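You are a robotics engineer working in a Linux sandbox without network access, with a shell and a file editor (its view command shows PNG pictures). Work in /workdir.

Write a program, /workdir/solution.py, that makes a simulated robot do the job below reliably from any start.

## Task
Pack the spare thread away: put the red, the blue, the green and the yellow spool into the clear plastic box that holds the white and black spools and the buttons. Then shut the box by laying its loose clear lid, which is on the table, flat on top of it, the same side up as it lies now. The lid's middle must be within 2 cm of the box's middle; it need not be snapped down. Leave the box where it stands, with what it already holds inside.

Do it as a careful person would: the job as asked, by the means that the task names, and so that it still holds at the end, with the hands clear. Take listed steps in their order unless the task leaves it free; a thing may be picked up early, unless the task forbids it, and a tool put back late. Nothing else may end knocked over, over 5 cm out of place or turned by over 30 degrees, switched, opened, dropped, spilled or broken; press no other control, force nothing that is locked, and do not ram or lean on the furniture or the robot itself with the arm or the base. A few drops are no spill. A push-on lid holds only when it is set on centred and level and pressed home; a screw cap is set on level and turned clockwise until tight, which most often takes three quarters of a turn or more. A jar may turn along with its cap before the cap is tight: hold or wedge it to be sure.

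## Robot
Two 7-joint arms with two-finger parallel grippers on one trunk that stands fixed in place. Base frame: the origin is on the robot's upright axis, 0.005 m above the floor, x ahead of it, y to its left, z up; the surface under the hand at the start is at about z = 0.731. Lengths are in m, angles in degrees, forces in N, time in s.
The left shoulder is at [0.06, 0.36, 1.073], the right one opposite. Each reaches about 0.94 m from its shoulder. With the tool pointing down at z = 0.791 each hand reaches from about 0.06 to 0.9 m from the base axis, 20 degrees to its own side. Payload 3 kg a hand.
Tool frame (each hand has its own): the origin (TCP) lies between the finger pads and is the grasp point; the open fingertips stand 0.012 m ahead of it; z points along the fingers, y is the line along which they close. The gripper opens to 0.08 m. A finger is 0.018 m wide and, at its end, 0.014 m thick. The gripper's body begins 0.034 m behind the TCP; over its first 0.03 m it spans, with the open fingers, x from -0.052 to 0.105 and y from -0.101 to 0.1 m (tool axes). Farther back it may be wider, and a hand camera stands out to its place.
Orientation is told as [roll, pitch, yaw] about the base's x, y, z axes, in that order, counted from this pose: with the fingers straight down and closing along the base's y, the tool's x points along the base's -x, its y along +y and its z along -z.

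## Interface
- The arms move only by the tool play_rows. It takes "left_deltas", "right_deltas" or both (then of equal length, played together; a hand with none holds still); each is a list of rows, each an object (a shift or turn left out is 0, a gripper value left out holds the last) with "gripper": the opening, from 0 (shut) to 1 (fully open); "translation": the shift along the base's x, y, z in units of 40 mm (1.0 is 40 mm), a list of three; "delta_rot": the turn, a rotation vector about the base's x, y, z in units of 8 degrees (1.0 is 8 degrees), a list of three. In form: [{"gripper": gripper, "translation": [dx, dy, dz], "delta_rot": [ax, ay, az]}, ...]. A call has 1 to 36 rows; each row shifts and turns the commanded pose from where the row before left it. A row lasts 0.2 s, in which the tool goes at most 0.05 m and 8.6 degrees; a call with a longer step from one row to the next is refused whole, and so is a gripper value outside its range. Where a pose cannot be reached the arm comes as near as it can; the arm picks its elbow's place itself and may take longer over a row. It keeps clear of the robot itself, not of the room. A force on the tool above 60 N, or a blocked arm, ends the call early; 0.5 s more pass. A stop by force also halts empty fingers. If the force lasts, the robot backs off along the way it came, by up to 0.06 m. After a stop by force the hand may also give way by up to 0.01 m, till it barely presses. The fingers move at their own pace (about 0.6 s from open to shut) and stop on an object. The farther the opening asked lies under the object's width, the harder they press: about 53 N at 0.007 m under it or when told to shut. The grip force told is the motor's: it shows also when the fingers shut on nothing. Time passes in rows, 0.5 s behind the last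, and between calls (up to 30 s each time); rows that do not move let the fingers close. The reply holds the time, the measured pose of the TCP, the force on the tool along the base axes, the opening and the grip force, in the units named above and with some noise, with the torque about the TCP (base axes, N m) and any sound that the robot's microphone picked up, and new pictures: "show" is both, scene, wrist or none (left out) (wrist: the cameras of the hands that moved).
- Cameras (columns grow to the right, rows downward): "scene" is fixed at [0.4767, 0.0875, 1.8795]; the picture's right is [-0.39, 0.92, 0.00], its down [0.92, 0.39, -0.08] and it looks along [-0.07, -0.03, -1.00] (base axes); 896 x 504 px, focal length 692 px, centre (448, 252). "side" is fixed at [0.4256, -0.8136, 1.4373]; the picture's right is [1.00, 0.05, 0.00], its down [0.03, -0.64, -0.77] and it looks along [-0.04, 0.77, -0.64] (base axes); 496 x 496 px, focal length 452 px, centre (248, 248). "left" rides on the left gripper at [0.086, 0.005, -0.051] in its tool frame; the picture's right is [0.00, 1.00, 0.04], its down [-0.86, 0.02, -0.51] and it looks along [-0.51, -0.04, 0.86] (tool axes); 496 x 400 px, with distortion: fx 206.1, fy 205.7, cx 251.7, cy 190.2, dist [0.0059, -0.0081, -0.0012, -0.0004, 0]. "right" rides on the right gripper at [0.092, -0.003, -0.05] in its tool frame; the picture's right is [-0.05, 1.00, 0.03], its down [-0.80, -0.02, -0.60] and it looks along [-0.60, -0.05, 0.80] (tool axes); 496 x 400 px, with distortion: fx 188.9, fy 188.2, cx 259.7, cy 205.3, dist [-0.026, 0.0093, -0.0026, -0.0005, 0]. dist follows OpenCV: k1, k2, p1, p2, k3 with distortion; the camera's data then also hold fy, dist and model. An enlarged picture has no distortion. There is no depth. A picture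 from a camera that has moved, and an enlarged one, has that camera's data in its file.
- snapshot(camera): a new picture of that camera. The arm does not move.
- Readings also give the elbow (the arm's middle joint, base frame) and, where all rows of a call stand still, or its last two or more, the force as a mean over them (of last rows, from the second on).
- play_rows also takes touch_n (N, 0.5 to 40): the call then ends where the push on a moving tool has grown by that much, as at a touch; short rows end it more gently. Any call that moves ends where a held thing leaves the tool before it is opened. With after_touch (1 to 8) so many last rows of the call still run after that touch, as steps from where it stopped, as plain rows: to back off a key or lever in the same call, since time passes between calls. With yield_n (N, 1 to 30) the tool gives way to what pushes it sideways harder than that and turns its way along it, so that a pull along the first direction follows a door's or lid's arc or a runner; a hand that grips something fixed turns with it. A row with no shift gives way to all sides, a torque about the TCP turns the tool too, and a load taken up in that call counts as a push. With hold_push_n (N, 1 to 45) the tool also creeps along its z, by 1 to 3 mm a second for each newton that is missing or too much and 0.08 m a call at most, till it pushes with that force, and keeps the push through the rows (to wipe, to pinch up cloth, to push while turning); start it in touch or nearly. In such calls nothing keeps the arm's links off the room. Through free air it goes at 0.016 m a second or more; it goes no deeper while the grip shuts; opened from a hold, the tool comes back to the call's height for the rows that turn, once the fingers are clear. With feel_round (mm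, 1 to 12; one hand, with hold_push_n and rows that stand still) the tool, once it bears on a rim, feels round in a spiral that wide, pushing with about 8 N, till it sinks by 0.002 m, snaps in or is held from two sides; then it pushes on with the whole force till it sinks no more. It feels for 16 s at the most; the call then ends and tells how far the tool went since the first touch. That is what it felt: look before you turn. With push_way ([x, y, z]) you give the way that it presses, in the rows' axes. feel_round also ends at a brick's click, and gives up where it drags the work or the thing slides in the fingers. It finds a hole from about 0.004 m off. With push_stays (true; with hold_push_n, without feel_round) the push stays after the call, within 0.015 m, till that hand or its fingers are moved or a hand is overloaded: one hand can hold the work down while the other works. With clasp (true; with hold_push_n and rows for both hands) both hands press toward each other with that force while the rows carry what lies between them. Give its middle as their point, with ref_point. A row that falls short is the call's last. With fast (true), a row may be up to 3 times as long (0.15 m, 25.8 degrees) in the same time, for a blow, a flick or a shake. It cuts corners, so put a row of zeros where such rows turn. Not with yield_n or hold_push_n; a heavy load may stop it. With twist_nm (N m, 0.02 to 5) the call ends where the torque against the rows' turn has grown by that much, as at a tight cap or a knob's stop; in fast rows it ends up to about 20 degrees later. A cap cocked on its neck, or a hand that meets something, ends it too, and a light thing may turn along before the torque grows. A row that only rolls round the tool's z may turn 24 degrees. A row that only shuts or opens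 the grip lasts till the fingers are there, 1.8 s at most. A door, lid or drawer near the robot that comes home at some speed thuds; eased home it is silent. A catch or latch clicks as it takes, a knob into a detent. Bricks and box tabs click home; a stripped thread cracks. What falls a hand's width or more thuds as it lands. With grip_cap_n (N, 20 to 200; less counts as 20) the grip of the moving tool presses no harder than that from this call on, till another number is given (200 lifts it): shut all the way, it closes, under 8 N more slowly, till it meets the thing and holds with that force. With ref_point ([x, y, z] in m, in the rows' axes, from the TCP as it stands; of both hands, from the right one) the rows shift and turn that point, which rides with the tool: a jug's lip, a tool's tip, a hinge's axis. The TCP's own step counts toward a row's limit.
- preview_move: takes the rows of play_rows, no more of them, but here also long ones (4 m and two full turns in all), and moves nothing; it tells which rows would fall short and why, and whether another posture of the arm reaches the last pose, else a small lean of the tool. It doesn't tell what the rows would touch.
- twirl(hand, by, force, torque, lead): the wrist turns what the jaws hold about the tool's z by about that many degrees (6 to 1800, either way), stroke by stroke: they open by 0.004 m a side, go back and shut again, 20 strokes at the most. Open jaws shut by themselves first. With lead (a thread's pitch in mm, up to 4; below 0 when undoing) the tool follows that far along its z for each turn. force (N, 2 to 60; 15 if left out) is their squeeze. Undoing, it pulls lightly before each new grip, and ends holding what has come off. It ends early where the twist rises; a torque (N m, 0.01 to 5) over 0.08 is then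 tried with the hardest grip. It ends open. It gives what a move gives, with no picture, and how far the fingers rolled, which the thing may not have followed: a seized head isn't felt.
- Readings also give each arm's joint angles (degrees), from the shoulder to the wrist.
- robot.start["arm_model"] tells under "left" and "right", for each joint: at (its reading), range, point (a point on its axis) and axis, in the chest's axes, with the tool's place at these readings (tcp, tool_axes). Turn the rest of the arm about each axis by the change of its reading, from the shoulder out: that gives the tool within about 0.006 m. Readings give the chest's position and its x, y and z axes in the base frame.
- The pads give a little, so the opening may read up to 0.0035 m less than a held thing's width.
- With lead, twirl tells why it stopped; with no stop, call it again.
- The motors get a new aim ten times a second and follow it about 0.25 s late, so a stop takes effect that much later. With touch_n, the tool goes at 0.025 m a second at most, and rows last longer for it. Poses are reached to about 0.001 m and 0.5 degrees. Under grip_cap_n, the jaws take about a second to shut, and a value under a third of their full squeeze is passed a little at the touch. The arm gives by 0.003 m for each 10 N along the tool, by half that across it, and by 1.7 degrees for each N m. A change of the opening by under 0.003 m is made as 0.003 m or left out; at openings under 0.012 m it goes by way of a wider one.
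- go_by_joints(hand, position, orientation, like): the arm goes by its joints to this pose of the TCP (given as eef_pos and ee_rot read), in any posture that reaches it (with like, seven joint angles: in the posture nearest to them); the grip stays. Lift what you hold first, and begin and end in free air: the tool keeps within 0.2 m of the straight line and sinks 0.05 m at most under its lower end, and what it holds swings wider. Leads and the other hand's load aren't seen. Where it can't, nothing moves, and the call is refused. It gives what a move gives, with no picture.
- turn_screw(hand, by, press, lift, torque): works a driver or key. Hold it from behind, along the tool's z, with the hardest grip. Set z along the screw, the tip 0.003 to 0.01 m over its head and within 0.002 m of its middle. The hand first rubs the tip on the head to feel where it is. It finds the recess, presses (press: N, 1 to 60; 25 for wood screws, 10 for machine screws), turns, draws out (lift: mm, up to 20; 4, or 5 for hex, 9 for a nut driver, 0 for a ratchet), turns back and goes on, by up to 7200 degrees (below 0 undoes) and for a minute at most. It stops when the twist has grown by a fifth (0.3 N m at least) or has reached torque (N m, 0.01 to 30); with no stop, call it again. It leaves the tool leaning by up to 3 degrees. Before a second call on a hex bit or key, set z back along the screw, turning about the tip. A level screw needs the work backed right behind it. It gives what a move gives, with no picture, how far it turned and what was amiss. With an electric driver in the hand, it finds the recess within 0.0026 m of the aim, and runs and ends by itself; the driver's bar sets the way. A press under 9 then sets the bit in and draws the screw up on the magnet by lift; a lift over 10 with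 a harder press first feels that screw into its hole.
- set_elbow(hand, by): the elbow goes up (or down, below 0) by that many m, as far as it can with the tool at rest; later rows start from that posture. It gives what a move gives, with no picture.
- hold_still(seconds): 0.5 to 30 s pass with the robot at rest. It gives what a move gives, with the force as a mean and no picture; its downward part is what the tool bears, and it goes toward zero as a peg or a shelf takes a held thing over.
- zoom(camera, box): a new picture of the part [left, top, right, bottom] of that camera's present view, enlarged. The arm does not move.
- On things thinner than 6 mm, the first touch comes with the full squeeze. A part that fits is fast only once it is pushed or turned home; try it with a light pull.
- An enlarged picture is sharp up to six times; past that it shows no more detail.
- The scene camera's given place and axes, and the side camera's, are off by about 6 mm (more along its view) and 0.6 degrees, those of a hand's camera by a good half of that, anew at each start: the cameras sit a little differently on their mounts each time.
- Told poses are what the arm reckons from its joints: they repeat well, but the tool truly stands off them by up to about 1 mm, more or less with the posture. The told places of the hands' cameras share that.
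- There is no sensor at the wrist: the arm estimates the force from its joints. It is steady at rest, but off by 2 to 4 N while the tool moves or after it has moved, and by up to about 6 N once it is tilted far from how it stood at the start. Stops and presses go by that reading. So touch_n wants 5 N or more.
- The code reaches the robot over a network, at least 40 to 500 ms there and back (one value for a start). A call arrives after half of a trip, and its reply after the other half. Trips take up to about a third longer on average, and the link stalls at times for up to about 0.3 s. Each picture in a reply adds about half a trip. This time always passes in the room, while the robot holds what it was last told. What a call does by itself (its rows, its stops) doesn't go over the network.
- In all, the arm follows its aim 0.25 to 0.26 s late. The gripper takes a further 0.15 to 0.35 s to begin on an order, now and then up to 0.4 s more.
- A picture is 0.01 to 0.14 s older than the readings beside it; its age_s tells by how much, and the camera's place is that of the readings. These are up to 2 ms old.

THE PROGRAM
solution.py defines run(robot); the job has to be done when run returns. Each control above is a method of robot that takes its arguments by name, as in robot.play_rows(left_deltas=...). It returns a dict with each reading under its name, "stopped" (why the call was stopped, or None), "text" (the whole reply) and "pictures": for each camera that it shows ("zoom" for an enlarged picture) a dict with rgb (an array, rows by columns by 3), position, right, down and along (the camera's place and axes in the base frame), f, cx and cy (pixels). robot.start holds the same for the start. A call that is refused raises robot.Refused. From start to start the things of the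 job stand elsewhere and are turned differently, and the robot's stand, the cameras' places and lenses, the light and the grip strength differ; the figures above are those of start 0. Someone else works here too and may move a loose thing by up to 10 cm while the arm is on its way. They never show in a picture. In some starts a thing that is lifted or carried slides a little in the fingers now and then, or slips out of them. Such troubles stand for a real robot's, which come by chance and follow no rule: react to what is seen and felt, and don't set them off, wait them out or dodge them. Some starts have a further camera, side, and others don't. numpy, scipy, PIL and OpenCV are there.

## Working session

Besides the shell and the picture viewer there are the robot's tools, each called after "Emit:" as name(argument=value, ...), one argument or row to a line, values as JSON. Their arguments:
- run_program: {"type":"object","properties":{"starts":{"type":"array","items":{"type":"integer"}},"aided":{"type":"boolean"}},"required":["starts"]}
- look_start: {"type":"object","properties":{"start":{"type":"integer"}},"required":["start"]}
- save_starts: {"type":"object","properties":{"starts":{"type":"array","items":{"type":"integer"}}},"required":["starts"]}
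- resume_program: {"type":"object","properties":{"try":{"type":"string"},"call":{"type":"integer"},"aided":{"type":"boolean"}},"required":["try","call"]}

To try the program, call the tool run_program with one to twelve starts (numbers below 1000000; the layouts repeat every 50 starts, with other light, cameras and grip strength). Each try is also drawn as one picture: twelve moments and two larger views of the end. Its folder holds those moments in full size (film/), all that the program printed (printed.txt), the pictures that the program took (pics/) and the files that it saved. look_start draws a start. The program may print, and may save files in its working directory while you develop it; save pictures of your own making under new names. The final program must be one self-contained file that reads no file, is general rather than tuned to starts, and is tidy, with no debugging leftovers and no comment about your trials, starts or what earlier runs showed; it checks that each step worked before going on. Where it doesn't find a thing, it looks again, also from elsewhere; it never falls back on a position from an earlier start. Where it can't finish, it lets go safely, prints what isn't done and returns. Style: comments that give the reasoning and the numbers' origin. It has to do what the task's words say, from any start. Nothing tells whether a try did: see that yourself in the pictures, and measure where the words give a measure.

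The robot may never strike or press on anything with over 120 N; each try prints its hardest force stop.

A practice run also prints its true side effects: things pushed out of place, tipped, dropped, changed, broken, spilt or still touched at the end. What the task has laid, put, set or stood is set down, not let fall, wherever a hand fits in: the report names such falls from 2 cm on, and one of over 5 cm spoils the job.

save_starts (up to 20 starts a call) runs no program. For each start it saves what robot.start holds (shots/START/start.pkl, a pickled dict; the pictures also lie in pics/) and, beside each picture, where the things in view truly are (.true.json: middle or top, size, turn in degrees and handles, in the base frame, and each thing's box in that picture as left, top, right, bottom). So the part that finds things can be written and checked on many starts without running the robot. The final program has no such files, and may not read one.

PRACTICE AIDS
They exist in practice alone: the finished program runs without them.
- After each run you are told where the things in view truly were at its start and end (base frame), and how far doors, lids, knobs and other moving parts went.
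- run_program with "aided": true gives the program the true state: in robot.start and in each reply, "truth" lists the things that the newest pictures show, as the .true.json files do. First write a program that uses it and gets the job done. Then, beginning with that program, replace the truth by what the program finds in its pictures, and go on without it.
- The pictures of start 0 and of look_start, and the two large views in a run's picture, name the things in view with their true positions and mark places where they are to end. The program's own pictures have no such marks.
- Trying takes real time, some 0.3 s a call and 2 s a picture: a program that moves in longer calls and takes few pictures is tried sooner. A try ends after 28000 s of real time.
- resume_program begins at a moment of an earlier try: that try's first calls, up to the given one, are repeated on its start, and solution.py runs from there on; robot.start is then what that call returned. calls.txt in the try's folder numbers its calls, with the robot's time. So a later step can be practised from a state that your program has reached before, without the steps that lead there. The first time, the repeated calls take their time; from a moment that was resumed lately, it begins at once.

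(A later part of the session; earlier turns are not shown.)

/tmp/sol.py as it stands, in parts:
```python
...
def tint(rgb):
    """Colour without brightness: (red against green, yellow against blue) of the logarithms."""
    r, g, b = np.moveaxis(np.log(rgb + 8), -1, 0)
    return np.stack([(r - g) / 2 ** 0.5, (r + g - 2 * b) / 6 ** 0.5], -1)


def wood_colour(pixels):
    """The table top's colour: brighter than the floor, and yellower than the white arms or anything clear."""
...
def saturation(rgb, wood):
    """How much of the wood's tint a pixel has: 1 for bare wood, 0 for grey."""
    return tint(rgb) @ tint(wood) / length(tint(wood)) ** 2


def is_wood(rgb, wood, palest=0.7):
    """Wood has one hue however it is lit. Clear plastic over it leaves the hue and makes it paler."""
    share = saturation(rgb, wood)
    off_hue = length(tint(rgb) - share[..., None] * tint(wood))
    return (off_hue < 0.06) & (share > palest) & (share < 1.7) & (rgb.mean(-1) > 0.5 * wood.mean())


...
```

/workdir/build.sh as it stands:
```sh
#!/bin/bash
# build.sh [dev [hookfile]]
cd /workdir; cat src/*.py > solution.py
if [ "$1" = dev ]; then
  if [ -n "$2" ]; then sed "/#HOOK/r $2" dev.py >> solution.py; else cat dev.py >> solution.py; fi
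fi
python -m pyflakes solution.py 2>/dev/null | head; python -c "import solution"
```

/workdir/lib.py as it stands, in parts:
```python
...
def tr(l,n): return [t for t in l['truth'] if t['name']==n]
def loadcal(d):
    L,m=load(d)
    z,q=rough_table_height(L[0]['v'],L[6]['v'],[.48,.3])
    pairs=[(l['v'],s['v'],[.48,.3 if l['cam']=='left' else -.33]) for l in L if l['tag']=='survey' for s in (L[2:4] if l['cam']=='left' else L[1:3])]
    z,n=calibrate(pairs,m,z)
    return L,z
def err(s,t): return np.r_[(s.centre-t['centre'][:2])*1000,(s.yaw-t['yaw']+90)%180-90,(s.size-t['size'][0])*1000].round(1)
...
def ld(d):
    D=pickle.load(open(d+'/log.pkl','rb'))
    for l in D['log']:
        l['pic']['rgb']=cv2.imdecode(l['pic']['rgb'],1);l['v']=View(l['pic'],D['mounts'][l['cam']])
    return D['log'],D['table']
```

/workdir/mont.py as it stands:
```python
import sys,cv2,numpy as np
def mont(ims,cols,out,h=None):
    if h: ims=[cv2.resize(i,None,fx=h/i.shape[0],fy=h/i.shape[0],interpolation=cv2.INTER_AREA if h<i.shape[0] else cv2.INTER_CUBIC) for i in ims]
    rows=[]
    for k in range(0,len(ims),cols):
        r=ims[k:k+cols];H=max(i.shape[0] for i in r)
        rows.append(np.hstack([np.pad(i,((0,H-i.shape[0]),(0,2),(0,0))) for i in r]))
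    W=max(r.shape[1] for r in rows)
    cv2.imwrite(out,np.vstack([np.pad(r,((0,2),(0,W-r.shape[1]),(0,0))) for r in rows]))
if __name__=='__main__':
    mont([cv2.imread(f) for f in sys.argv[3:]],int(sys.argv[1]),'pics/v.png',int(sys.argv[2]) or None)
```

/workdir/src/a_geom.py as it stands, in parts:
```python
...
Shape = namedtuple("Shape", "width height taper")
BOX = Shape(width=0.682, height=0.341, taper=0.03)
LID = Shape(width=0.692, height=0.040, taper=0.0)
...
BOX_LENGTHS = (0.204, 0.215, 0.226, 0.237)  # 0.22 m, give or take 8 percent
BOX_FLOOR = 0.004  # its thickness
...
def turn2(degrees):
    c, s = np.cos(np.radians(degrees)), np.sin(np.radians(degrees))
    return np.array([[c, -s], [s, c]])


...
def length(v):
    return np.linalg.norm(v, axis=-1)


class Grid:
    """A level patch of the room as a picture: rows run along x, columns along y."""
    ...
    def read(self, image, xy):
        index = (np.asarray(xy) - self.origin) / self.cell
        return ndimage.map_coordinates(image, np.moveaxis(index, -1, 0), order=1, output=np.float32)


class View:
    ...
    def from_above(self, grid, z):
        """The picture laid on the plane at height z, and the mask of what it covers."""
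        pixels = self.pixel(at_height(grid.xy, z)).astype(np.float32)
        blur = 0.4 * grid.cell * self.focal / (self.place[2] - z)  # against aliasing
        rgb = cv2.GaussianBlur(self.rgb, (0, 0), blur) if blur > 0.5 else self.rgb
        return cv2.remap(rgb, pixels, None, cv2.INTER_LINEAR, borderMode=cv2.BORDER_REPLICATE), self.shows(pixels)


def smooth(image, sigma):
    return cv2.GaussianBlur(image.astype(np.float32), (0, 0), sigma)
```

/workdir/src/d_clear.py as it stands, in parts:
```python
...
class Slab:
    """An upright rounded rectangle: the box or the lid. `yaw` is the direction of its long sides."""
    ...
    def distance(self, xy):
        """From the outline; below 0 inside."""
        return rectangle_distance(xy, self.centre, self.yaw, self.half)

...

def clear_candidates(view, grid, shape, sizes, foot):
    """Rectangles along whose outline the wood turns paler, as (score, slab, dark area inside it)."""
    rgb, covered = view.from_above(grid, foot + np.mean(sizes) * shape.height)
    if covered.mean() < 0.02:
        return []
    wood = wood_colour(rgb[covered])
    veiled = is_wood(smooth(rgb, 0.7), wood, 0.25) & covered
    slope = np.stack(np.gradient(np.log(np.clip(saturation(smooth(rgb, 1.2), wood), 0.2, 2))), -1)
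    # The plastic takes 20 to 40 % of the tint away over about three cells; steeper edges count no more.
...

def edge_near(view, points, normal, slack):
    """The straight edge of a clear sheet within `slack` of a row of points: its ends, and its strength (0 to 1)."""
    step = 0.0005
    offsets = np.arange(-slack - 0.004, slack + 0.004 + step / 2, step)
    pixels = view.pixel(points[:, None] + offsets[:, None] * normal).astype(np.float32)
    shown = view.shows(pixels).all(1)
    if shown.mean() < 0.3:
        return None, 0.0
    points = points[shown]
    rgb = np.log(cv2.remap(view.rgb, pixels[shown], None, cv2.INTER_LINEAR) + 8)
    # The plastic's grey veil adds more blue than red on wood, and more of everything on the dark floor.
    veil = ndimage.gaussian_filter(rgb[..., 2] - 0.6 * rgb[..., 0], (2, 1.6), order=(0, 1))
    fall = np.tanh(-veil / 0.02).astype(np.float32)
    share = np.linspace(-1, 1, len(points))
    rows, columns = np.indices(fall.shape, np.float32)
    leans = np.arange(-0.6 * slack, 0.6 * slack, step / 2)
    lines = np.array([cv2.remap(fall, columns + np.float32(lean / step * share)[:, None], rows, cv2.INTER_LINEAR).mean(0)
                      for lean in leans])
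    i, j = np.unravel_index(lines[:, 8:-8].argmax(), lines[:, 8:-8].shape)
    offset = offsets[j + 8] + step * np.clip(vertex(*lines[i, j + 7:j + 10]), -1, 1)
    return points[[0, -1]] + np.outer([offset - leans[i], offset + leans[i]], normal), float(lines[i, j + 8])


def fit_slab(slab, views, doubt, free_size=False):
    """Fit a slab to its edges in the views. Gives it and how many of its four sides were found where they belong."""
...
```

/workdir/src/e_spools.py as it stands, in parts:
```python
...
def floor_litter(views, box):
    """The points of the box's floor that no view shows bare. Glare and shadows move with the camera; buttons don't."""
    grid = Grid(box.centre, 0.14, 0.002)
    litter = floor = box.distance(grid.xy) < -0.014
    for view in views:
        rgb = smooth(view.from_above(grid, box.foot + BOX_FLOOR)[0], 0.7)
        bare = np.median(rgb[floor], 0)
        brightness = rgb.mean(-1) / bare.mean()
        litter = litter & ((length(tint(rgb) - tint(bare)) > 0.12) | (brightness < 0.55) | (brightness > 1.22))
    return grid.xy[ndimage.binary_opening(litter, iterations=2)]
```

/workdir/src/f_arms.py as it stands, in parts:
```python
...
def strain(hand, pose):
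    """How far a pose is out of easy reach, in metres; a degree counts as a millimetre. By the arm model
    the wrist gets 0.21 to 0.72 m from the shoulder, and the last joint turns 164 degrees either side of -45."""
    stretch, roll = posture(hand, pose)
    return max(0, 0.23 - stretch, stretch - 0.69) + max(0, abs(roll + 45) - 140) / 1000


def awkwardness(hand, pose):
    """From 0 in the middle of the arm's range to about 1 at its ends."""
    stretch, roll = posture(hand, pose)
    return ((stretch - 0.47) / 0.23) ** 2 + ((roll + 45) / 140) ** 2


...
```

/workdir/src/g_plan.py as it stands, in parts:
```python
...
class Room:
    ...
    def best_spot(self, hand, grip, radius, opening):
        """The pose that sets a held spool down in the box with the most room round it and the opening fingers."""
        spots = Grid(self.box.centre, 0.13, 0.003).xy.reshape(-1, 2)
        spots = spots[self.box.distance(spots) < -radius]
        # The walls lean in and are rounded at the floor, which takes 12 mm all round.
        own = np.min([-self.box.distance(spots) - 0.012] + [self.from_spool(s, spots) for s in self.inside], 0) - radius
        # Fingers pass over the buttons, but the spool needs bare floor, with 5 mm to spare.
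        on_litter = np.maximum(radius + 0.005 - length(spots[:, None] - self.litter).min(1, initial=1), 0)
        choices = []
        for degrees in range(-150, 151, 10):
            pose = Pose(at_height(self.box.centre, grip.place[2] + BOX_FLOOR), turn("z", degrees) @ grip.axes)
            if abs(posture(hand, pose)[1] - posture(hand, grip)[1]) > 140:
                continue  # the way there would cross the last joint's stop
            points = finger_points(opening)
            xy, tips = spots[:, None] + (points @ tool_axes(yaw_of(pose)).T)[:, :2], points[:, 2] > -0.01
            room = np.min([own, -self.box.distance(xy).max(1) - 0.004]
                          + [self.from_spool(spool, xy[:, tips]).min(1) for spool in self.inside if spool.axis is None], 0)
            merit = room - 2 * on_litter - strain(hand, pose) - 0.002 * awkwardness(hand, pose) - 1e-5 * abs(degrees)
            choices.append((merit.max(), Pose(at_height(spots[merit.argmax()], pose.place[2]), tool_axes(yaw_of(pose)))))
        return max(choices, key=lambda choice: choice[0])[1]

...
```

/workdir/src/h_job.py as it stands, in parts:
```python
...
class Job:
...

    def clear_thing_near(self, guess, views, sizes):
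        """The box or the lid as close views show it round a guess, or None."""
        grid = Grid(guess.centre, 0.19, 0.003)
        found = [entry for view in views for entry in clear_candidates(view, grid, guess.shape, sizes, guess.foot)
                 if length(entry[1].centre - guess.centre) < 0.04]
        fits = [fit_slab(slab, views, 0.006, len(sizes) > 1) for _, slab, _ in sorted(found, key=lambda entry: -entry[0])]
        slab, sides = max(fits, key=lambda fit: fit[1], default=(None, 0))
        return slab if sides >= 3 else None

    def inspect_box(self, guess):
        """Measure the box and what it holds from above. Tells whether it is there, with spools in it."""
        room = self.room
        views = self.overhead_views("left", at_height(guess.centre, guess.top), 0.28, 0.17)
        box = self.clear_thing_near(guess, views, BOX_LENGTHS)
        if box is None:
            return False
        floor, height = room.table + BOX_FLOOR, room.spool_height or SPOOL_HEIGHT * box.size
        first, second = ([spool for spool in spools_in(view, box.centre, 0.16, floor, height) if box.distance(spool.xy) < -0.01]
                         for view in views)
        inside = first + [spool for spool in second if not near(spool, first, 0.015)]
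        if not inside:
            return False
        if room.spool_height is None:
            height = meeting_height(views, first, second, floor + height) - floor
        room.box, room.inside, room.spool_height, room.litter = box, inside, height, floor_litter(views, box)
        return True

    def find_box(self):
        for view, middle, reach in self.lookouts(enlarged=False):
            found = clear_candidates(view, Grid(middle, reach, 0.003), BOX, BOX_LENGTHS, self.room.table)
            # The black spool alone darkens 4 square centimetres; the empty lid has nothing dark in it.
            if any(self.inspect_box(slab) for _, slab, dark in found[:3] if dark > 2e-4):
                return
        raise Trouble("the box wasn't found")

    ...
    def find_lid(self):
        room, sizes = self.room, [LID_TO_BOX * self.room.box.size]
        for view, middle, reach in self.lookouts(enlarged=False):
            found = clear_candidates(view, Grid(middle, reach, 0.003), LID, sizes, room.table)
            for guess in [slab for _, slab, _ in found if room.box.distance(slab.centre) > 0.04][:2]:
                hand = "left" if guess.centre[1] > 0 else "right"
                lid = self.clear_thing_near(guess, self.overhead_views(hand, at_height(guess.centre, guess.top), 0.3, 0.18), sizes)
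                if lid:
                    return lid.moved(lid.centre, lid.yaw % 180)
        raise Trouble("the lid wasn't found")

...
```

View /workdir/pics/v.png

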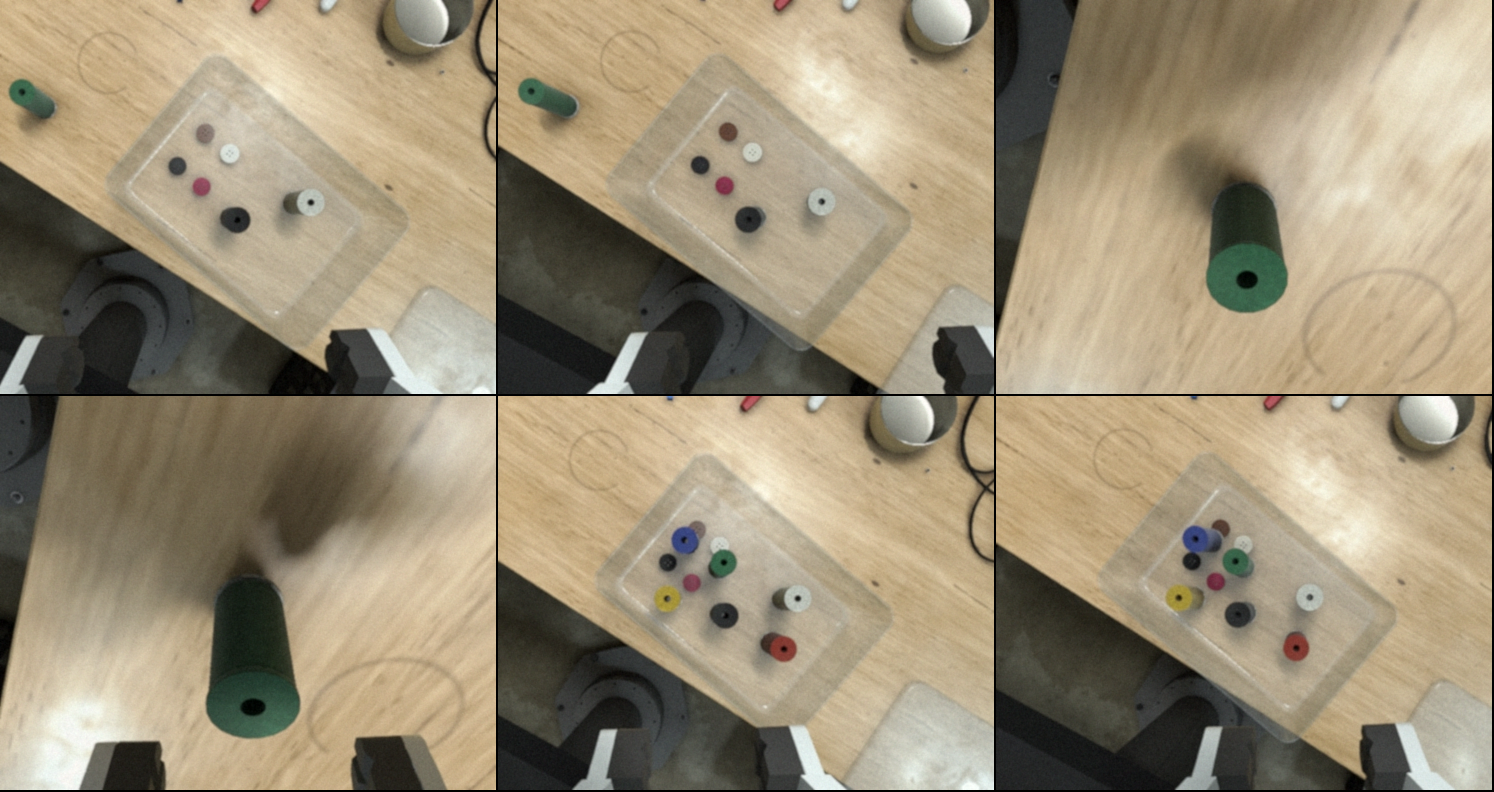

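```bash
cd /workdir && python - <<'E'
s=open('src/d_clear.py').read()
a=s.index("def clear_candidates");b=s.index("def edge_near")
s=s[:a]+'''def paling(view, grid, z):
    """In the plane at height z: the slope with which the wood's tint fades, where wood shows, and the brightness."""
    rgb, covered = view.from_above(grid, z)
    wood = wood_colour(rgb[covered] if covered.any() else rgb)
    veiled = is_wood(smooth(rgb, 0.7), wood, 0.25) & covered
    slope = np.stack(np.gradient(np.log(np.clip(saturation(smooth(rgb, 1.2), wood), 0.2, 2))), -1)
    # The plastic takes 20 to 40 % of the tint away over about three cells; steeper edges count no more.
    slope *= (ndimage.binary_erosion(veiled, iterations=2) / np.maximum(length(slope), 0.05))[..., None]
    return slope, veiled, rgb.mean(-1)


def outline_match(slope, cell, half, yaw):
    """For each place, the mean outward slope along the straight parts of a rectangle round it."""
    r = int(length(half) / cell) + 1
    kernel = np.zeros((2 * r + 1, 2 * r + 1, 2), np.float32)
    for k, count in enumerate((40, 60, 40, 60)):
        normal, along = turn2(yaw + 90 * k).T
        points = half[k % 2] * normal + np.outer(np.linspace(-0.83, 0.83, count) * half[1 - k % 2], along)
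        np.add.at(kernel, tuple(np.round(points / cell).astype(int).T + r), normal / 200)
    return sum(cv2.filter2D(slope[..., i], -1, kernel[..., i], borderType=cv2.BORDER_CONSTANT) for i in (0, 1))


def clear_candidates(views, grid, shape, sizes, foot):
    """Slabs along whose outline the wood turns paler, as (slab, dark area inside it), the likeliest first.
    The box has two outlines, its rim and its floor; matching both keeps one from being taken for the other."""
    best, choice = np.zeros(grid.xy.shape[:2]), np.zeros(grid.xy.shape)
    for size in sizes:
        model = Slab(shape, (0, 0), 0, size, foot)
        levels = [(model.top, model.half)] + [(foot, model.half - shape.taper * size)] * (shape is BOX)
        outlines = [(np.mean([paling(view, grid, z)[0] for view in views], 0), half) for z, half in levels]
        for yaw in range(0, 180, 4):
            score = np.mean([outline_match(slope, grid.cell, half, yaw) for slope, half in outlines], 0)
            choice[score > best] = yaw, size
            best = np.maximum(best, score)
    _, veiled, grey = paling(views[0], grid, model.top)
    found = []
    for _ in range(5):
        peak = np.unravel_index(best.argmax(), best.shape)
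        if best[peak] < 0.2:
            break
        slab = Slab(shape, grid.xy[peak], *choice[peak], foot)
        inside = slab.distance(grid.xy) < -0.035
        dark = (grey[inside] < 0.55 * np.median(grey[inside])).sum() * grid.cell ** 2
        found.append((best[peak] * min(1, veiled[inside].mean() / 0.6), slab, dark))  # wood must show through
        best[length(grid.xy - slab.centre) < 0.1] = 0
    return [entry[1:] for entry in sorted(found, key=lambda entry: -entry[0])]


'''+s[b:]
open('src/d_clear.py','w').write(s)
s=open('src/h_job.py').read()
a=s.index("    def clear_thing_near");b=s.index("    def inspect_box")
s=s[:a]+s[b:]
s=s.replace("self.clear_thing_near","clear_thing_near")
s=s.replace("clear_candidates(view, Grid","clear_candidates([view], Grid").replace("for _, slab, dark in","for slab, dark in").replace("for _, slab, _ in found","for slab, _ in found")
open('src/h_job.py','w').write(s)
open('src/d_clear.py','a').write('''
def clear_thing_near(guess, views, sizes):
    """The box or the lid as close views show it near a guess, or None."""
    for slab, _ in clear_candidates(views, Grid(guess.centre, 0.19, 0.003), guess.shape, sizes, guess.foot):
        if length(slab.centre - guess.centre) < 0.04:
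            slab, sides = fit_slab(slab, views, 0.006, free_size=len(sizes) > 1)
            return slab if sides >= 3 else None
    return None

''')
s=open('src/a_geom.py').read().replace("taper=0.03)","taper=0.025)");open('src/a_geom.py','w').write(s)
E
cat > t9.py <<'E'
from lib import *
ims=[]
def cmap(views,box):
    grid = Grid(box.centre, 0.14, 0.002);C=[];R=[]
    for view in views:
        rgb = smooth(view.from_above(grid, box.foot + BOX_FLOOR)[0], 0.7)
        bare=cv2.medianBlur(rgb.astype(np.uint8),25).astype(np.float32)
        C.append(np.abs(np.log((rgb+8)/(bare+8))).max(-1)+length(tint(rgb)-tint(bare)));R.append(rgb[...,::-1].astype(np.uint8))
    c=np.min(C,0)*(box.distance(grid.xy) < -0.014)
    m=ndimage.binary_opening(c>.16,iterations=2)
    return R+[np.dstack([np.clip(c*800,0,255)]*2+[m*255]).astype(np.uint8)]
for d in ('runs/009_start0','runs/009_start1'):
    L,z=ld(d);I=[i for i,l in enumerate(L) if l['tag']=='inspect_box'][::2]
    t=tr(L[14],'clear sewing box')[0];t0=time.time()
    C=clear_candidates([L[14]['v']],Grid([.52,0],(.34,.75),.003),BOX,BOX_LENGTHS,z);print([(err(s,t),round(d*1e4)) for s,d in C[:3]],time.time()-t0)
    for i in I:
        V=[L[i]['v'],L[i+1]['v']];b=clear_thing_near(C[0][0],V,BOX_LENGTHS);print(err(b,t),end='')
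        if i==I[0]: ims+=cmap(V,b)
    print()
for d in ('runs/008_start2','runs/008_start8','runs/008_start18','runs/008_start21'):
    L,z=loadcal(d);t=tr(L[0],'clear sewing box')[0]
    C=clear_candidates([L[0]['v']],Grid([.52,0],(.34,.75),.003),BOX,BOX_LENGTHS,z);print([(err(s,t),round(d*1e4)) for s,d in C[:3]])
    V=[L[16]['v'],L[17]['v']];b=clear_thing_near(C[0][0],V,BOX_LENGTHS);print(err(b,t));ims+=cmap(V,b)
mont(ims,6,'pics/v.png',250)
E
python t9.py
```

```text
[(array([-1.,  3., -1.,  2.]), 5), (array([ -94., -459.,   -1.,   24.]), 0), (array([ 203., -147.,   87.,   -9.]), 2)] 5.3054749965667725
[ 0.   0.3 -0.5  0.6][ 0.1  0.2 -0.5  0.6][ 0.1  0.3 -0.5  0.6][ 0.2  0.3 -0.4  0.6][ 0.1  0.3 -0.5  0.5]
[(array([-1., -1.,  2.,  5.]), 8), (array([ -58., -319.,   10.,  -17.]), 0), (array([224., -19., -90., -28.]), 3)] 4.9374589920043945
[0.1 0.  0.3 0.9][ 0.1 -0.7  0.5  0.9][ 0.  -0.4  0.4  0.8][ 0.1 -0.6  0.5  0.9][ 0.1 -0.6  0.3  0.7]
[(array([ 10.,  -7.,   2., -10.]), 7), (array([-110., -418.,   82.,  -21.]), 0), (array([-92., -13.,   2., -21.]), 32)]
[ 24.2  25.8  -0.4 -31.7]
[(array([ 1.,  2.,  1., 15.]), 5), (array([ -41., -295.,   85.,   15.]), 1), (array([100.,  17.,   5.,  15.]), 4)]
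[ 0.8 -0.1  0.3  0.4]
[(array([ 0., -1., -1.,  9.]), 10), (array([ -72., -508.,   -1.,  -24.]), 0), (array([ -6., 101.,  -1.,   9.]), 0)]
[-0.2 -1.1 -0.5  0.2]
[(array([ 7., -1., -3.,  2.]), 10), (array([ -80., -298.,   -7.,   13.]), 0), (array([-26.,  95., -11.,  -9.]), 1)]
[ 0.6  0.3 -0.3  0.6]
```

View /workdir/pics/v.png

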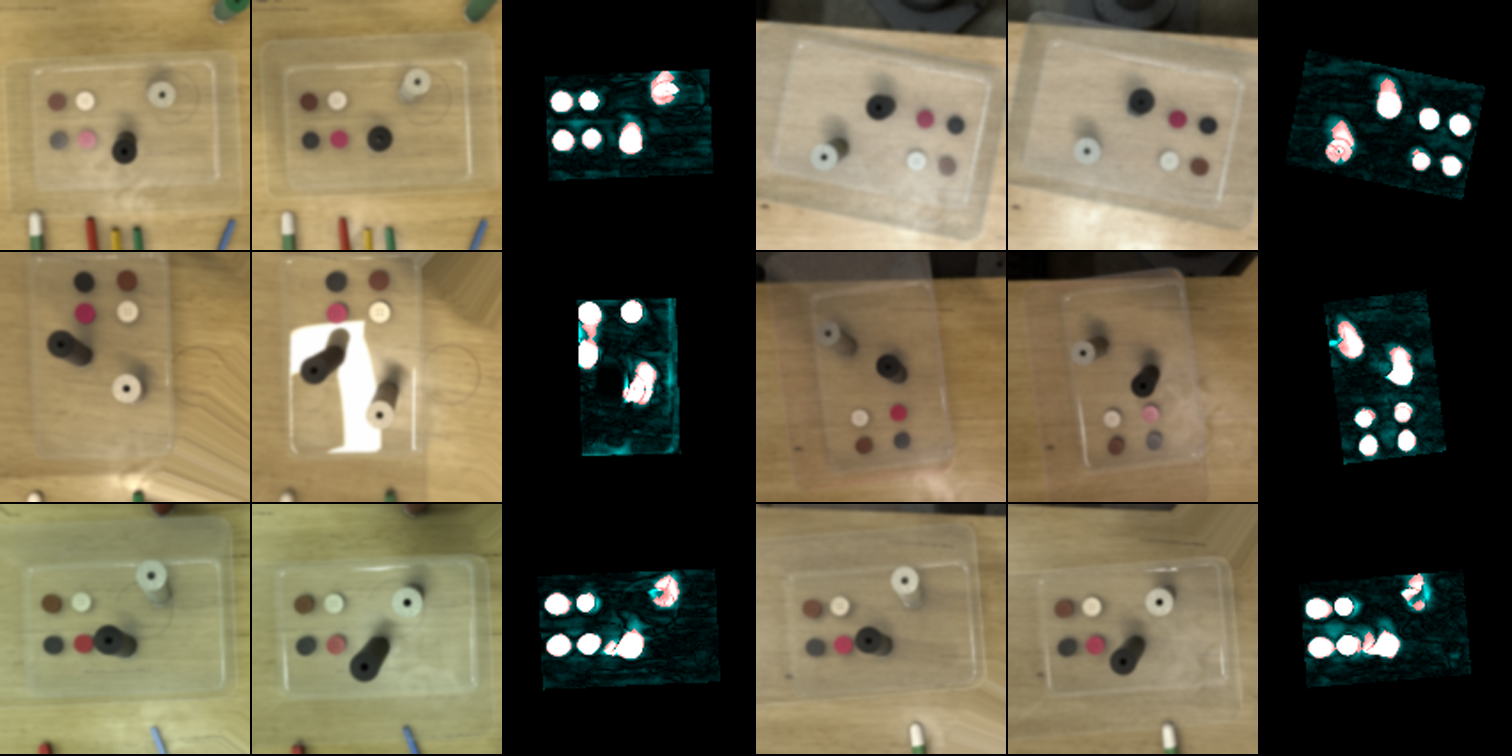

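```bash
cd /workdir && python - <<'E'
s=open('src/e_spools.py').read()
a=s.index("    litter = floor = box")
s=s[:a]+'''    litter = box.distance(grid.xy) < -0.014
    for view in views:
        rgb = smooth(view.from_above(grid, box.foot + BOX_FLOOR)[0], 0.7)
        bare = cv2.medianBlur(rgb.astype(np.uint8), 25).astype(np.float32)  # over 5 cm; a button is 2 cm across
        litter &= np.abs(np.log((rgb + 8) / (bare + 8))).max(-1) + length(tint(rgb) - tint(bare)) > 0.16
    return grid.xy[ndimage.binary_opening(litter, iterations=2)]

'''
open('src/e_spools.py','w').write(s)
s=open('src/g_plan.py').read()
s=s.replace('''        # Fingers pass over the buttons, but the spool needs bare floor, with 5 mm to spare.
        on_litter = np.maximum(radius + 0.005 - length(spots[:, None] - self.litter).min(1, initial=1), 0)
''','''        bare = length(spots[:, None] - self.litter).min(1, initial=1) - radius  # the fingers pass over buttons
''')
s=s.replace('''            merit = room - 2 * on_litter - strain(hand, pose) - 0.002 * awkwardness(hand, pose) - 1e-5 * abs(degrees)
''','''            merit = (3 * np.minimum(room, 0.008) + np.minimum(room, bare + 0.003)  # knocking things matters most
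                     - 3 * strain(hand, pose) - 0.002 * awkwardness(hand, pose) - 1e-5 * abs(degrees))
''')
open('src/g_plan.py','w').write(s)
E
./build.sh dev
```

```text
(no output)
```

Emit:
run_program(
  starts=[1,2,6,23,18,21],
  aided=true,
)

```text
start 1: the program ran to its end; ended at 385 s after 221 calls; force stops 0; side effects: none; picture: runs/010_start1/film.png
truly, at the start (base frame, m): thread spool middle [0.432, 0.376, 0.827], turned -69.0 degrees; clear sewing box middle [0.482, -0.062, 0.842], turned 78.0 degrees; thread spool middle [0.626, 0.388, 0.827], turned -62.0 degrees; thread spool middle [0.47, 0.183, 0.827], turned -169.0 degrees; thread spool middle [0.563, 0.375, 0.827], turned 37.0 degrees; sewing box lid middle [0.414, -0.395, 0.807], turned -94.0 degrees; thread spool middle [0.51, -0.11, 0.832], turned 78.0 degrees; thread spool middle [0.462, -0.057, 0.832], turned 78.0 degrees; coat button middle [0.523, -0.022, 0.809], turned 78.0 degrees; coat button middle [0.53, 0.012, 0.809], turned 78.0 degrees; small steel dish middle [0.748, -0.131, 0.818], turned -46.0 degrees; coat button middle [0.476, -0.012, 0.809], turned 78.0 degrees; cross-head screwdriver middle [0.736, 0.014, 0.808], turned -15.0 degrees; coat button middle [0.483, 0.022, 0.809], turned 78.0 degrees; cleaning brush middle [0.808, -0.045, 0.812], turned -6.0 degrees; star screwdriver middle [0.765, 0.054, 0.808], turned -3.0 degrees
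truly, at the end (base frame, m): thread spool middle [0.5, -0.047, 0.832], turned -168.0 degrees; clear sewing box middle [0.483, -0.063, 0.842], turned 78.0 degrees; thread spool middle [0.504, -0.004, 0.832], turned -82.0 degrees; thread spool middle [0.462, -0.135, 0.832], turned 150.0 degrees; thread spool middle [0.46, -0.1, 0.832], turned 18.0 degrees; sewing box lid middle [0.48, -0.079, 0.884], turned -102.0 degrees
truly, parts that move: kitchen scale tare button slides from 0 (shut) to 2 (open) mm: -0 at the start, -0 to -0 on the way, -0 at the end; multimeter dial turns from 0 (shut) to 100 (open) degrees: 0 at the start, 0 to 0 on the way, 0 at the end

start 2: the program ran to its end; ended at 1240 s after 709 calls; force stops 0; side effects: scrap tray was pushed out of place; flat driver was pushed out of place; spudger was pushed out of place; star driver was pushed out of place; cross driver was pushed out of place; picture: runs/010_start2/film.png
truly, at the start (base frame, m): thread spool middle [0.507, 0.375, 0.84], turned 39.0 degrees; clear sewing box middle [0.474, 0.058, 0.852], turned -178.0 degrees; thread spool middle [0.522, 0.5, 0.84], turned -149.0 degrees; thread spool middle [0.544, 0.444, 0.84], turned 38.0 degrees; thread spool middle [0.422, 0.313, 0.84], turned 61.0 degrees; sewing box lid middle [0.346, -0.378, 0.817], turned -96.0 degrees; lid middle [0.818, -0.147, 0.939], turned -91.0 degrees; thread spool middle [0.475, 0.036, 0.844], turned -178.0 degrees; small steel dish middle [0.715, -0.119, 0.828], turned -117.0 degrees; cleaning brush middle [0.729, -0.028, 0.821], turned -7.0 degrees; thread spool middle [0.516, 0.097, 0.844], turned -178.0 degrees; isopropyl alcohol bottle middle [0.818, -0.147, 0.878],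 turned -91.0 degrees; cross-head screwdriver middle [0.746, 0.026, 0.818], turned 7.0 degrees; star screwdriver middle [0.716, 0.068, 0.818], turned -5.0 degrees; flat screwdriver middle [0.695, 0.106, 0.818], turned 6.0 degrees; black test lead middle [0.72, -0.236, 0.819]
truly, at the end (base frame, m): thread spool middle [0.457, 0.081, 0.844], turned 48.0 degrees; clear sewing box middle [0.474, 0.058, 0.852], turned -178.0 degrees; thread spool middle [0.521, 0.041, 0.844], turned -148.0 degrees; thread spool middle [0.418, 0.014, 0.844], turned -12.0 degrees; thread spool middle [0.403, 0.065, 0.844], turned 81.0 degrees; sewing box lid middle [0.346, -0.378, 0.817], turned -96.0 degrees
truly, parts that move: kitchen scale tare button slides from 0 (shut) to 2 (open) mm: -0 at the start, -0 to -0 on the way, -0 at the end; multimeter dial turns from 0 (shut) to 100 (open) degrees: 0 at the start, 0 to 0 on the way, 0 at the end; sim card drawer slides from 0 (shut) to 107 (open) mm: 0 at the start, 0 to 0 on the way, 0 at the end
Looking again: the yellow spool doesn't stay in place
Looking again: the yellow spool doesn't stay in place
Looking again: the yellow spool isn't where it was seen
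Looking again: the yellow spool isn't where it was seen
Looking again: the lid isn't where it was seen
Looking again: the lid isn't where it was seen
Looking again: the lid wasn't found
Looking again: it found no way there; nothing moved
Looking again: it found no way there; nothing moved
Not done: the spools are in the box, but the lid isn't on it.

start 6: the program ran to its end; ended at 1248 s after 718 calls; force stops 0; side effects: none; picture: runs/010_start6/film.png
truly, at the start (base frame, m): thread spool middle [0.445, 0.387, 0.814], turned 133.0 degrees; clear sewing box middle [0.408, -0.016, 0.827], turned -122.0 degrees; thread spool middle [0.39, 0.492, 0.814], turned -162.0 degrees; thread spool middle [0.374, 0.257, 0.814], turned 41.0 degrees; thread spool middle [0.528, 0.24, 0.814], turned -7.0 degrees; sewing box lid middle [0.34, -0.333, 0.793], turned -94.0 degrees; thread spool middle [0.426, -0.026, 0.818], turned -122.0 degrees; thread spool middle [0.4, 0.038, 0.818], turned -122.0 degrees; coat button middle [0.397, -0.063, 0.794], turned -122.0 degrees; coat button middle [0.358, -0.039, 0.794], turned -122.0 degrees; coat button middle [0.379, -0.092, 0.794], turned -122.0 degrees; coat button middle [0.34, -0.067, 0.794], turned -122.0 degrees; cross-head screwdriver middle [0.643, 0.072, 0.794], turned -8.0 degrees; small steel dish middle [0.684, -0.079, 0.803], turned -83.0 degrees; star screwdriver middle [0.679, 0.108, 0.794], turned -3.0 degrees; flat screwdriver middle [0.681, 0.137, 0.794], turned 0.0 degrees
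truly, at the end (base frame, m): thread spool middle [0.445, 0.387, 0.814], turned 133.0 degrees; clear sewing box middle [0.408, -0.016, 0.827], turned -122.0 degrees; thread spool middle [0.39, 0.492, 0.814], turned -162.0 degrees; thread spool middle [0.374, 0.257, 0.814], turned 41.0 degrees; thread spool middle [0.528, 0.24, 0.814], turned -7.0 degrees; sewing box lid middle [0.34, -0.333, 0.793], turned -94.0 degrees
truly, parts that move: kitchen scale tare button slides from 0 (shut) to 2 (open) mm: -0 at the start, -0 to -0 on the way, -0 at the end; multimeter dial turns from 0 (shut) to 100 (open) degrees: 0 at the start, 0 to 0 on the way, 0 at the end; soldering station switch turns from 0 (shut) to 16 (open) degrees: -0 at the start, -0 to -0 on the way, -0 at the end; sim card drawer slides from 0 (shut) to 103 (open) mm: 0 at the start, 0 to 0 on the way, 0 at the end
Looking again: the box wasn't found
Looking again: the box wasn't found
Looking again: the box wasn't found
Looking again: the box wasn't found
Looking again: the box wasn't found
Looking again: the box wasn't found
Looking again: the box wasn't found
Looking again: the box wasn't found
Looking again: the box wasn't found
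Looking again: the box wasn't found
Not done: these spools aren't in the box: red, blue, green, yellow. The box is still open.

start 23: the program ran to its end; ended at 377 s after 205 calls; force stops 0; side effects: board brush was pushed out of place; sewing box was pushed out of place; picture: runs/010_start23/film.png
truly, at the start (base frame, m): thread spool middle [0.544, 0.335, 0.806], turned 133.0 degrees; clear sewing box middle [0.468, 0.217, 0.82], turned -10.0 degrees; thread spool middle [0.38, 0.368, 0.806], turned -127.0 degrees; thread spool middle [0.554, 0.443, 0.806], turned -137.0 degrees; thread spool middle [0.431, 0.423, 0.806], turned 11.0 degrees; sewing box lid middle [0.357, -0.37, 0.786], turned -94.0 degrees; thread spool middle [0.422, 0.188, 0.81], turned -10.0 degrees; coat button middle [0.509, 0.178, 0.787], turned -10.0 degrees; coat button middle [0.543, 0.173, 0.787], turned -10.0 degrees; thread spool middle [0.472, 0.237, 0.81], turned -10.0 degrees; coat button middle [0.517, 0.224, 0.787], turned -10.0 degrees; star screwdriver middle [0.702, 0.068, 0.787], turned -3.0 degrees; coat button middle [0.55, 0.218, 0.787], turned -10.0 degrees; cross-head screwdriver middle [0.715, 0.041, 0.787], turned 8.0 degrees; flat screwdriver middle [0.704, 0.097, 0.787], turned 0.0 degrees; cleaning brush middle [0.698, -0.02, 0.79], turned 11.0 degrees
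truly, at the end (base frame, m): thread spool middle [0.53, 0.274, 0.81], turned 139.0 degrees; clear sewing box middle [0.469, 0.297, 0.82], turned -15.0 degrees; thread spool middle [0.415, 0.323, 0.81], turned -132.0 degrees; thread spool middle [0.53, 0.329, 0.81], turned 148.0 degrees; thread spool middle [0.482, 0.279, 0.81], turned 7.0 degrees; sewing box lid middle [0.462, 0.173, 0.831], turned 168.0 degrees
truly, parts that move: multimeter dial turns from 0 (shut) to 100 (open) degrees: 0 at the start, 0 to 0 on the way, 0 at the end

start 18: the program ran to its end; ended at 370 s after 221 calls; force stops 0; side effects: none; picture: runs/010_start18/film.png
truly, at the start (base frame, m): thread spool middle [0.53, 0.124, 0.823], turned 70.0 degrees; clear sewing box middle [0.673, 0.082, 0.834], turned -87.0 degrees; thread spool middle [0.546, 0.388, 0.823], turned -172.0 degrees; thread spool middle [0.561, 0.446, 0.823], turned 27.0 degrees; thread spool middle [0.662, 0.378, 0.823], turned -68.0 degrees; sewing box lid middle [0.581, -0.441, 0.8], turned -87.0 degrees; thread spool middle [0.634, 0.122, 0.828], turned -87.0 degrees; coat button middle [0.645, 0.0, 0.801], turned -87.0 degrees; coat button middle [0.692, 0.002, 0.801], turned -87.0 degrees; coat button middle [0.643, 0.034, 0.801], turned -87.0 degrees; thread spool middle [0.693, 0.083, 0.828], turned -87.0 degrees; coat button middle [0.69, 0.036, 0.801], turned -87.0 degrees
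truly, at the end (base frame, m): thread spool middle [0.682, 0.143, 0.828], turned 19.0 degrees; clear sewing box middle [0.673, 0.082, 0.834], turned -87.0 degrees; thread spool middle [0.644, 0.067, 0.828], turned -141.0 degrees; thread spool middle [0.665, 0.02, 0.828], turned 18.0 degrees; thread spool middle [0.716, 0.031, 0.828], turned -28.0 degrees; sewing box lid middle [0.676, 0.081, 0.878], turned -88.0 degrees
truly, parts that move: multimeter dial turns from 0 (shut) to 100 (open) degrees: 0 at the start, 0 to 0 on the way, 0 at the end

start 21: the program ran to its end; ended at 485 s after 246 calls; force stops 0; side effects: none; picture: runs/010_start21/film.png
truly, at the start (base frame, m): thread spool middle [0.412, 0.357, 0.76], turned -101.0 degrees; clear sewing box middle [0.51, -0.098, 0.772], turned -85.0 degrees; thread spool middle [0.432, 0.144, 0.76], turned 29.0 degrees; thread spool middle [0.408, 0.241, 0.76], turned 119.0 degrees; thread spool middle [0.561, 0.39, 0.76], turned -114.0 degrees; sewing box lid middle [0.42, -0.393, 0.74], turned -92.0 degrees; thread spool middle [0.53, -0.096, 0.763], turned -85.0 degrees; coat button middle [0.528, -0.14, 0.741], turned -85.0 degrees; thread spool middle [0.473, -0.062, 0.763], turned -85.0 degrees; coat button middle [0.531, -0.172, 0.741], turned -85.0 degrees; cleaning brush middle [0.708, -0.046, 0.743], turned 8.0 degrees; small steel dish middle [0.752, -0.139, 0.749], turned -105.0 degrees; coat button middle [0.485, -0.143, 0.741], turned -85.0 degrees; coat button middle [0.487, -0.175, 0.741], turned -85.0 degrees; scrap circuit board middle [0.684, 0.375, 0.74], turned -86.0 degrees; scrap tray middle [0.688, 0.32, 0.75], turned -86.0 degrees
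truly, at the end (base frame, m): thread spool middle [0.521, -0.058, 0.763], turned -110.0 degrees; clear sewing box middle [0.51, -0.095, 0.772], turned -85.0 degrees; thread spool middle [0.498, -0.113, 0.763], turned -21.0 degrees; thread spool middle [0.513, -0.033, 0.763], turned 91.0 degrees; thread spool middle [0.505, -0.15, 0.763], turned -124.0 degrees; sewing box lid middle [0.51, -0.095, 0.809], turned -85.0 degrees
truly, parts that move: multimeter dial turns from 0 (shut) to 100 (open) degrees: 0 at the start, 0 to 0 on the way, 0 at the end; kitchen scale tare button slides from 0 (shut) to 2 (open) mm: -0 at the start, -0 to -0 on the way, -0 at the end
```

```bash
cd /workdir; f(){ grep -v 'changed by as much' runs/010_start$1/log.txt; }; echo == 1; f 1 | tail -24 | cut -c1-130 | awk '!/squeeze/ || NR%4==0'; echo == 6; f 6 | head -9 | cut -c1-150; echo == 23; f 23 | tail -20 | cut -c1-130; echo == 2; f 2 | grep -v -E 'feel|box_in|best_spot' | head -36 | cut -c1-170
```

```text
== 1
158|260.7 [38] fit_slab ('err', [-1.0, -0.1, 0.2, 0.8]) 3
158|260.7 [38] inspect_box True ('err', [-1.0, -0.1, 0.2, 0.8]) y(0.459,-0.099)e1 g(0.461,-0.134)e1 -(0.462,-0.058)e1 r(0.500,-0.0
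166|276.9 [41] fit_slab ('err', [0.3, 0.4, 0.1, -2.1]) 4
166|276.9 [41] best_push 0.06 ('right', [0.424, -0.259, 0.822], [-0.006, -0.086, 0.0], -0.82, 0.0)
170|287.9 [41] feel True r [-0.1, -0.2, 2.9] [1.2, -2.2, 2.5] 0.0799
182|308.5 [44] fit_slab ('err', [-0.2, 0.6, 0.5, -2.1]) 4
192|324.0 [46] fit_slab ('err', [-1.2, 0.0, 0.4, -2.1]) 4
194|329.4 [46] feel True l [0.2, 0.2, 5.7] [0.2, -1.5, -1.2] 0.0799
196|333.0 [46] feel True r [0.1, -0.2, 5.7] [1.5, -1.3, 2.8] 0.0799
198|336.3 [46] lid_path [0.409, -0.47] [0.475, -0.322] [0.482, -0.062] -8 0.0 fault 0.0
199|340.3 [46] squeeze 13.4 [1.0, 13.0, -2.0] [0.0, -14.0, -0.0]
203|349.1 [46] squeeze 12.4 [2.0, 12.0, -1.0] [-1.0, -12.0, 0.0]
207|357.3 [46] squeeze 10.0 [1.0, 10.0, -0.0] [-2.0, -10.0, -1.0]
221|384.8 END cpu 32
== 6
0|0 [-1] __init__ None
6|10.7 [1] rough_table_height [0.792, 0.714]
9|15.2 [2] rough_table_height [0.807, 0.629]
40|60.4 [13] calibrate 0.7885 [113, 52, 101, 10, 76, 68, 100, 54, 19, 104, 20, 82, 28, 102, 13, 93]
47|77.7 [16] inspect_box False None  0.0 [0.051] 0 [[0.789, 0.866]]
53|85.2 [18] fit_slab ('err', [254.8, -110.4, 27.3, -31.2]) 4
53|85.2 [18] inspect_box False None  0.0 [0.051] 0 [[0.789, 0.866]]
62|99.8 [21] inspect_box False None  0.0 [0.051] 0 [[0.789, 0.866]]
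68|107.4 [23] inspect_box False None  0.0 [0.051] 0 [[0.789, 0.866]]
== 23
158|265.4 [38] inspect_box True ('err', [0.5, -1.0, 0.2, 1.1]) b(0.414,0.238)e1 -(0.422,0.187)e1 -(0.473,0.236)e1 y(0.484,0.199)e1
166|279.9 [41] fit_slab ('err', [-1.3, -0.1, -0.4, -1.9]) 4
176|295.9 [43] fit_slab ('err', [-0.7, 0.5, -0.3, -1.9]) 4
178|301.6 [43] feel True l [0.5, -0.2, 5.6] [0.3, -1.1, -0.2] 0.08
180|305.6 [43] feel True r [-0.5, 0.2, 6.4] [-0.8, 1.4, -2.4] 0.08
182|309.0 [43] squeeze 12.2 [0.0, 12.0, 0.0] [-1.0, -12.0, -0.0]
182|309.0 [43] lid_path [0.356, -0.37] [0.496, -0.157] [0.47, 0.216] -95 0.0 fault 0.0
183|313.2 [43] squeeze 14.0 [0.0, 14.0, -1.0] [0.0, -14.0, 2.0]
184|317.7 [43] squeeze 10.8 [1.0, 9.0, 1.0] [-2.0, -12.0, 1.0]
185|320.9 [43] squeeze 9.8 [3.0, 8.0, 2.0] [-4.0, -10.0, -0.0]
186|323.8 [43] squeeze 8.6 [5.0, 6.0, 1.0] [-4.0, -9.0, 1.0]
187|326.7 [43] squeeze 8.1 [5.0, 6.0, 0.0] [-5.0, -7.0, 1.0]
188|329.8 [43] squeeze 6.9 [6.0, 4.0, 1.0] [-4.0, -6.0, -1.0]
189|333.0 [43] squeeze 6.9 [5.0, 3.0, 2.0] [-6.0, -5.0, 2.0]
190|336.1 [43] squeeze 7.3 [7.0, 2.0, 1.0] [-6.0, -5.0, -1.0]
191|339.2 [43] squeeze 7.7 [7.0, 2.0, 0.0] [-8.0, -2.0, -1.0]
192|342.6 [43] squeeze 5.6 [6.0, -1.0, 2.0] [-5.0, -1.0, -0.0]
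193|345.9 [43] squeeze 6.8 [7.0, -2.0, 2.0] [-7.0, -2.0, 0.0]
194|349.0 [43] squeeze 7.2 [8.0, -5.0, 1.0] [-6.0, 1.0, 2.0]
205|376.7 END cpu 29
== 2
0|0 [-1] __init__ None
6|11.4 [1] rough_table_height [0.809, 0.661]
9|17.1 [2] rough_table_height [0.815, 0.53]
40|73.4 [13] calibrate 0.8119 [137, 85, 96, 44, 107, 73, 115, 77, 116, 109, 70, 92, 117, 94, 119, 110]
47|93.4 [16] fit_slab ('err', [-8.4, 5.1, 0.0, -13.8]) 4
47|93.4 [16] inspect_box True ('err', [-8.4, 5.1, 0.0, -13.8]) -(0.475,0.035)e1 -(0.517,0.096)e1 0.0522 [0.056] 1100 [[0.812, 0.893]]
49|100.5 [17] note_spools y(0.423,0.313)e1 r(0.507,0.375)e1 b(0.523,0.500)e1 g(0.544,0.444)e0
50|100.5 [18] note_spools 
50|100.5 [18] best_grip y(0.423,0.313)e1 left [0.423, 0.313, 0.853] -50 -1.0 clear 0.049 [0.28, -42.54]
56|113.8 [19] note_spools y(0.423,0.310)e3
59|117.6 [20] note_spools yL125(0.441,0.288)e31
59|117.6 [20] best_grip yL125(0.441,0.288)e31 left [0.443, 0.287, 0.831] -55 -0.94 clear 0.021 [0.36, -38.13]
66|126.8 [21] note_spools y(0.422,0.311)e2
66|126.8 [21] best_grip y(0.422,0.311)e2 left [0.422, 0.311, 0.853] -55 -1.0 clear 0.051 [0.28, -47.34]
73|135.6 [22] note_spools y(0.423,0.310)e3
76|139.5 [23] note_spools yL115(0.437,0.286)e31
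76|139.5 [23] best_grip yL115(0.437,0.286)e31 left [0.438, 0.284, 0.831] -65 -0.94 clear 0.029 [0.35, -46.22]
83|148.7 [24] note_spools y(0.422,0.311)e2
92|169.1 [27] fit_slab ('err', [-8.1, 5.1, 0.0, -13.7]) 4
92|169.1 [27] inspect_box True ('err', [-8.1, 5.1, 0.0, -13.7]) -(0.475,0.035)e1 -(0.517,0.096)e1 0.0522 [0.056] 1095 [[0.812, 0.893]]
94|176.0 [28] note_spools y(0.423,0.313)e1 r(0.507,0.375)e1 b(0.523,0.500)e1 g(0.544,0.444)e0
95|176.0 [29] note_spools 
95|176.0 [29] best_grip r(0.507,0.375)e1 left [0.507, 0.375, 0.853] -45 -1.0 clear 0.021 [0.36, -46.96]
101|186.7 [30] note_spools r(0.508,0.373)e2
104|190.6 [31] note_spools r(0.509,0.372)e4
122|224.2 [34] fit_slab ('err', [-9.6, -8.1, 0.1, -15.8]) 4
122|224.2 [34] inspect_box True ('err', [-9.6, -8.1, 0.1, -15.8]) r(0.458,0.080)e1 -(0.476,0.035)e1 -(0.517,0.096)e1 0.0522 [0.056] 1324 [[0.812, 0.893]]
122|224.2 [34] best_grip b(0.523,0.500)e1 left [0.523, 0.5, 0.852] -30 -1.0 clear 0.024 [0.4, -46.83]
128|234.9 [35] note_spools b(0.525,0.498)e4
131|238.9 [36] note_spools b(0.526,0.497)e5
149|273.9 [39] fit_slab ('err', [-9.5, -10.2, -0.1, -16.5]) 3
149|273.9 [39] inspect_box True ('err', [-9.5, -10.2, -0.1, -16.5]) r(0.457,0.081)e1 -(0.476,0.035)e1 -(0.517,0.096)e1 b(0.522,0.040)e2 0.0522 [0.056] 1540 [[0.812, 0.893
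149|273.9 [39] best_grip g(0.544,0.444)e0 left [0.544, 0.444, 0.852] -35 -1.0 clear 0.066 [0.4, -44.83]
155|285.7 [40] note_spools g(0.546,0.442)e3
158|289.7 [41] note_spools g(0.547,0.441)e4
176|324.5 [44] fit_slab ('err', [-10.0, 5.1, -0.1, -15.9]) 4
```

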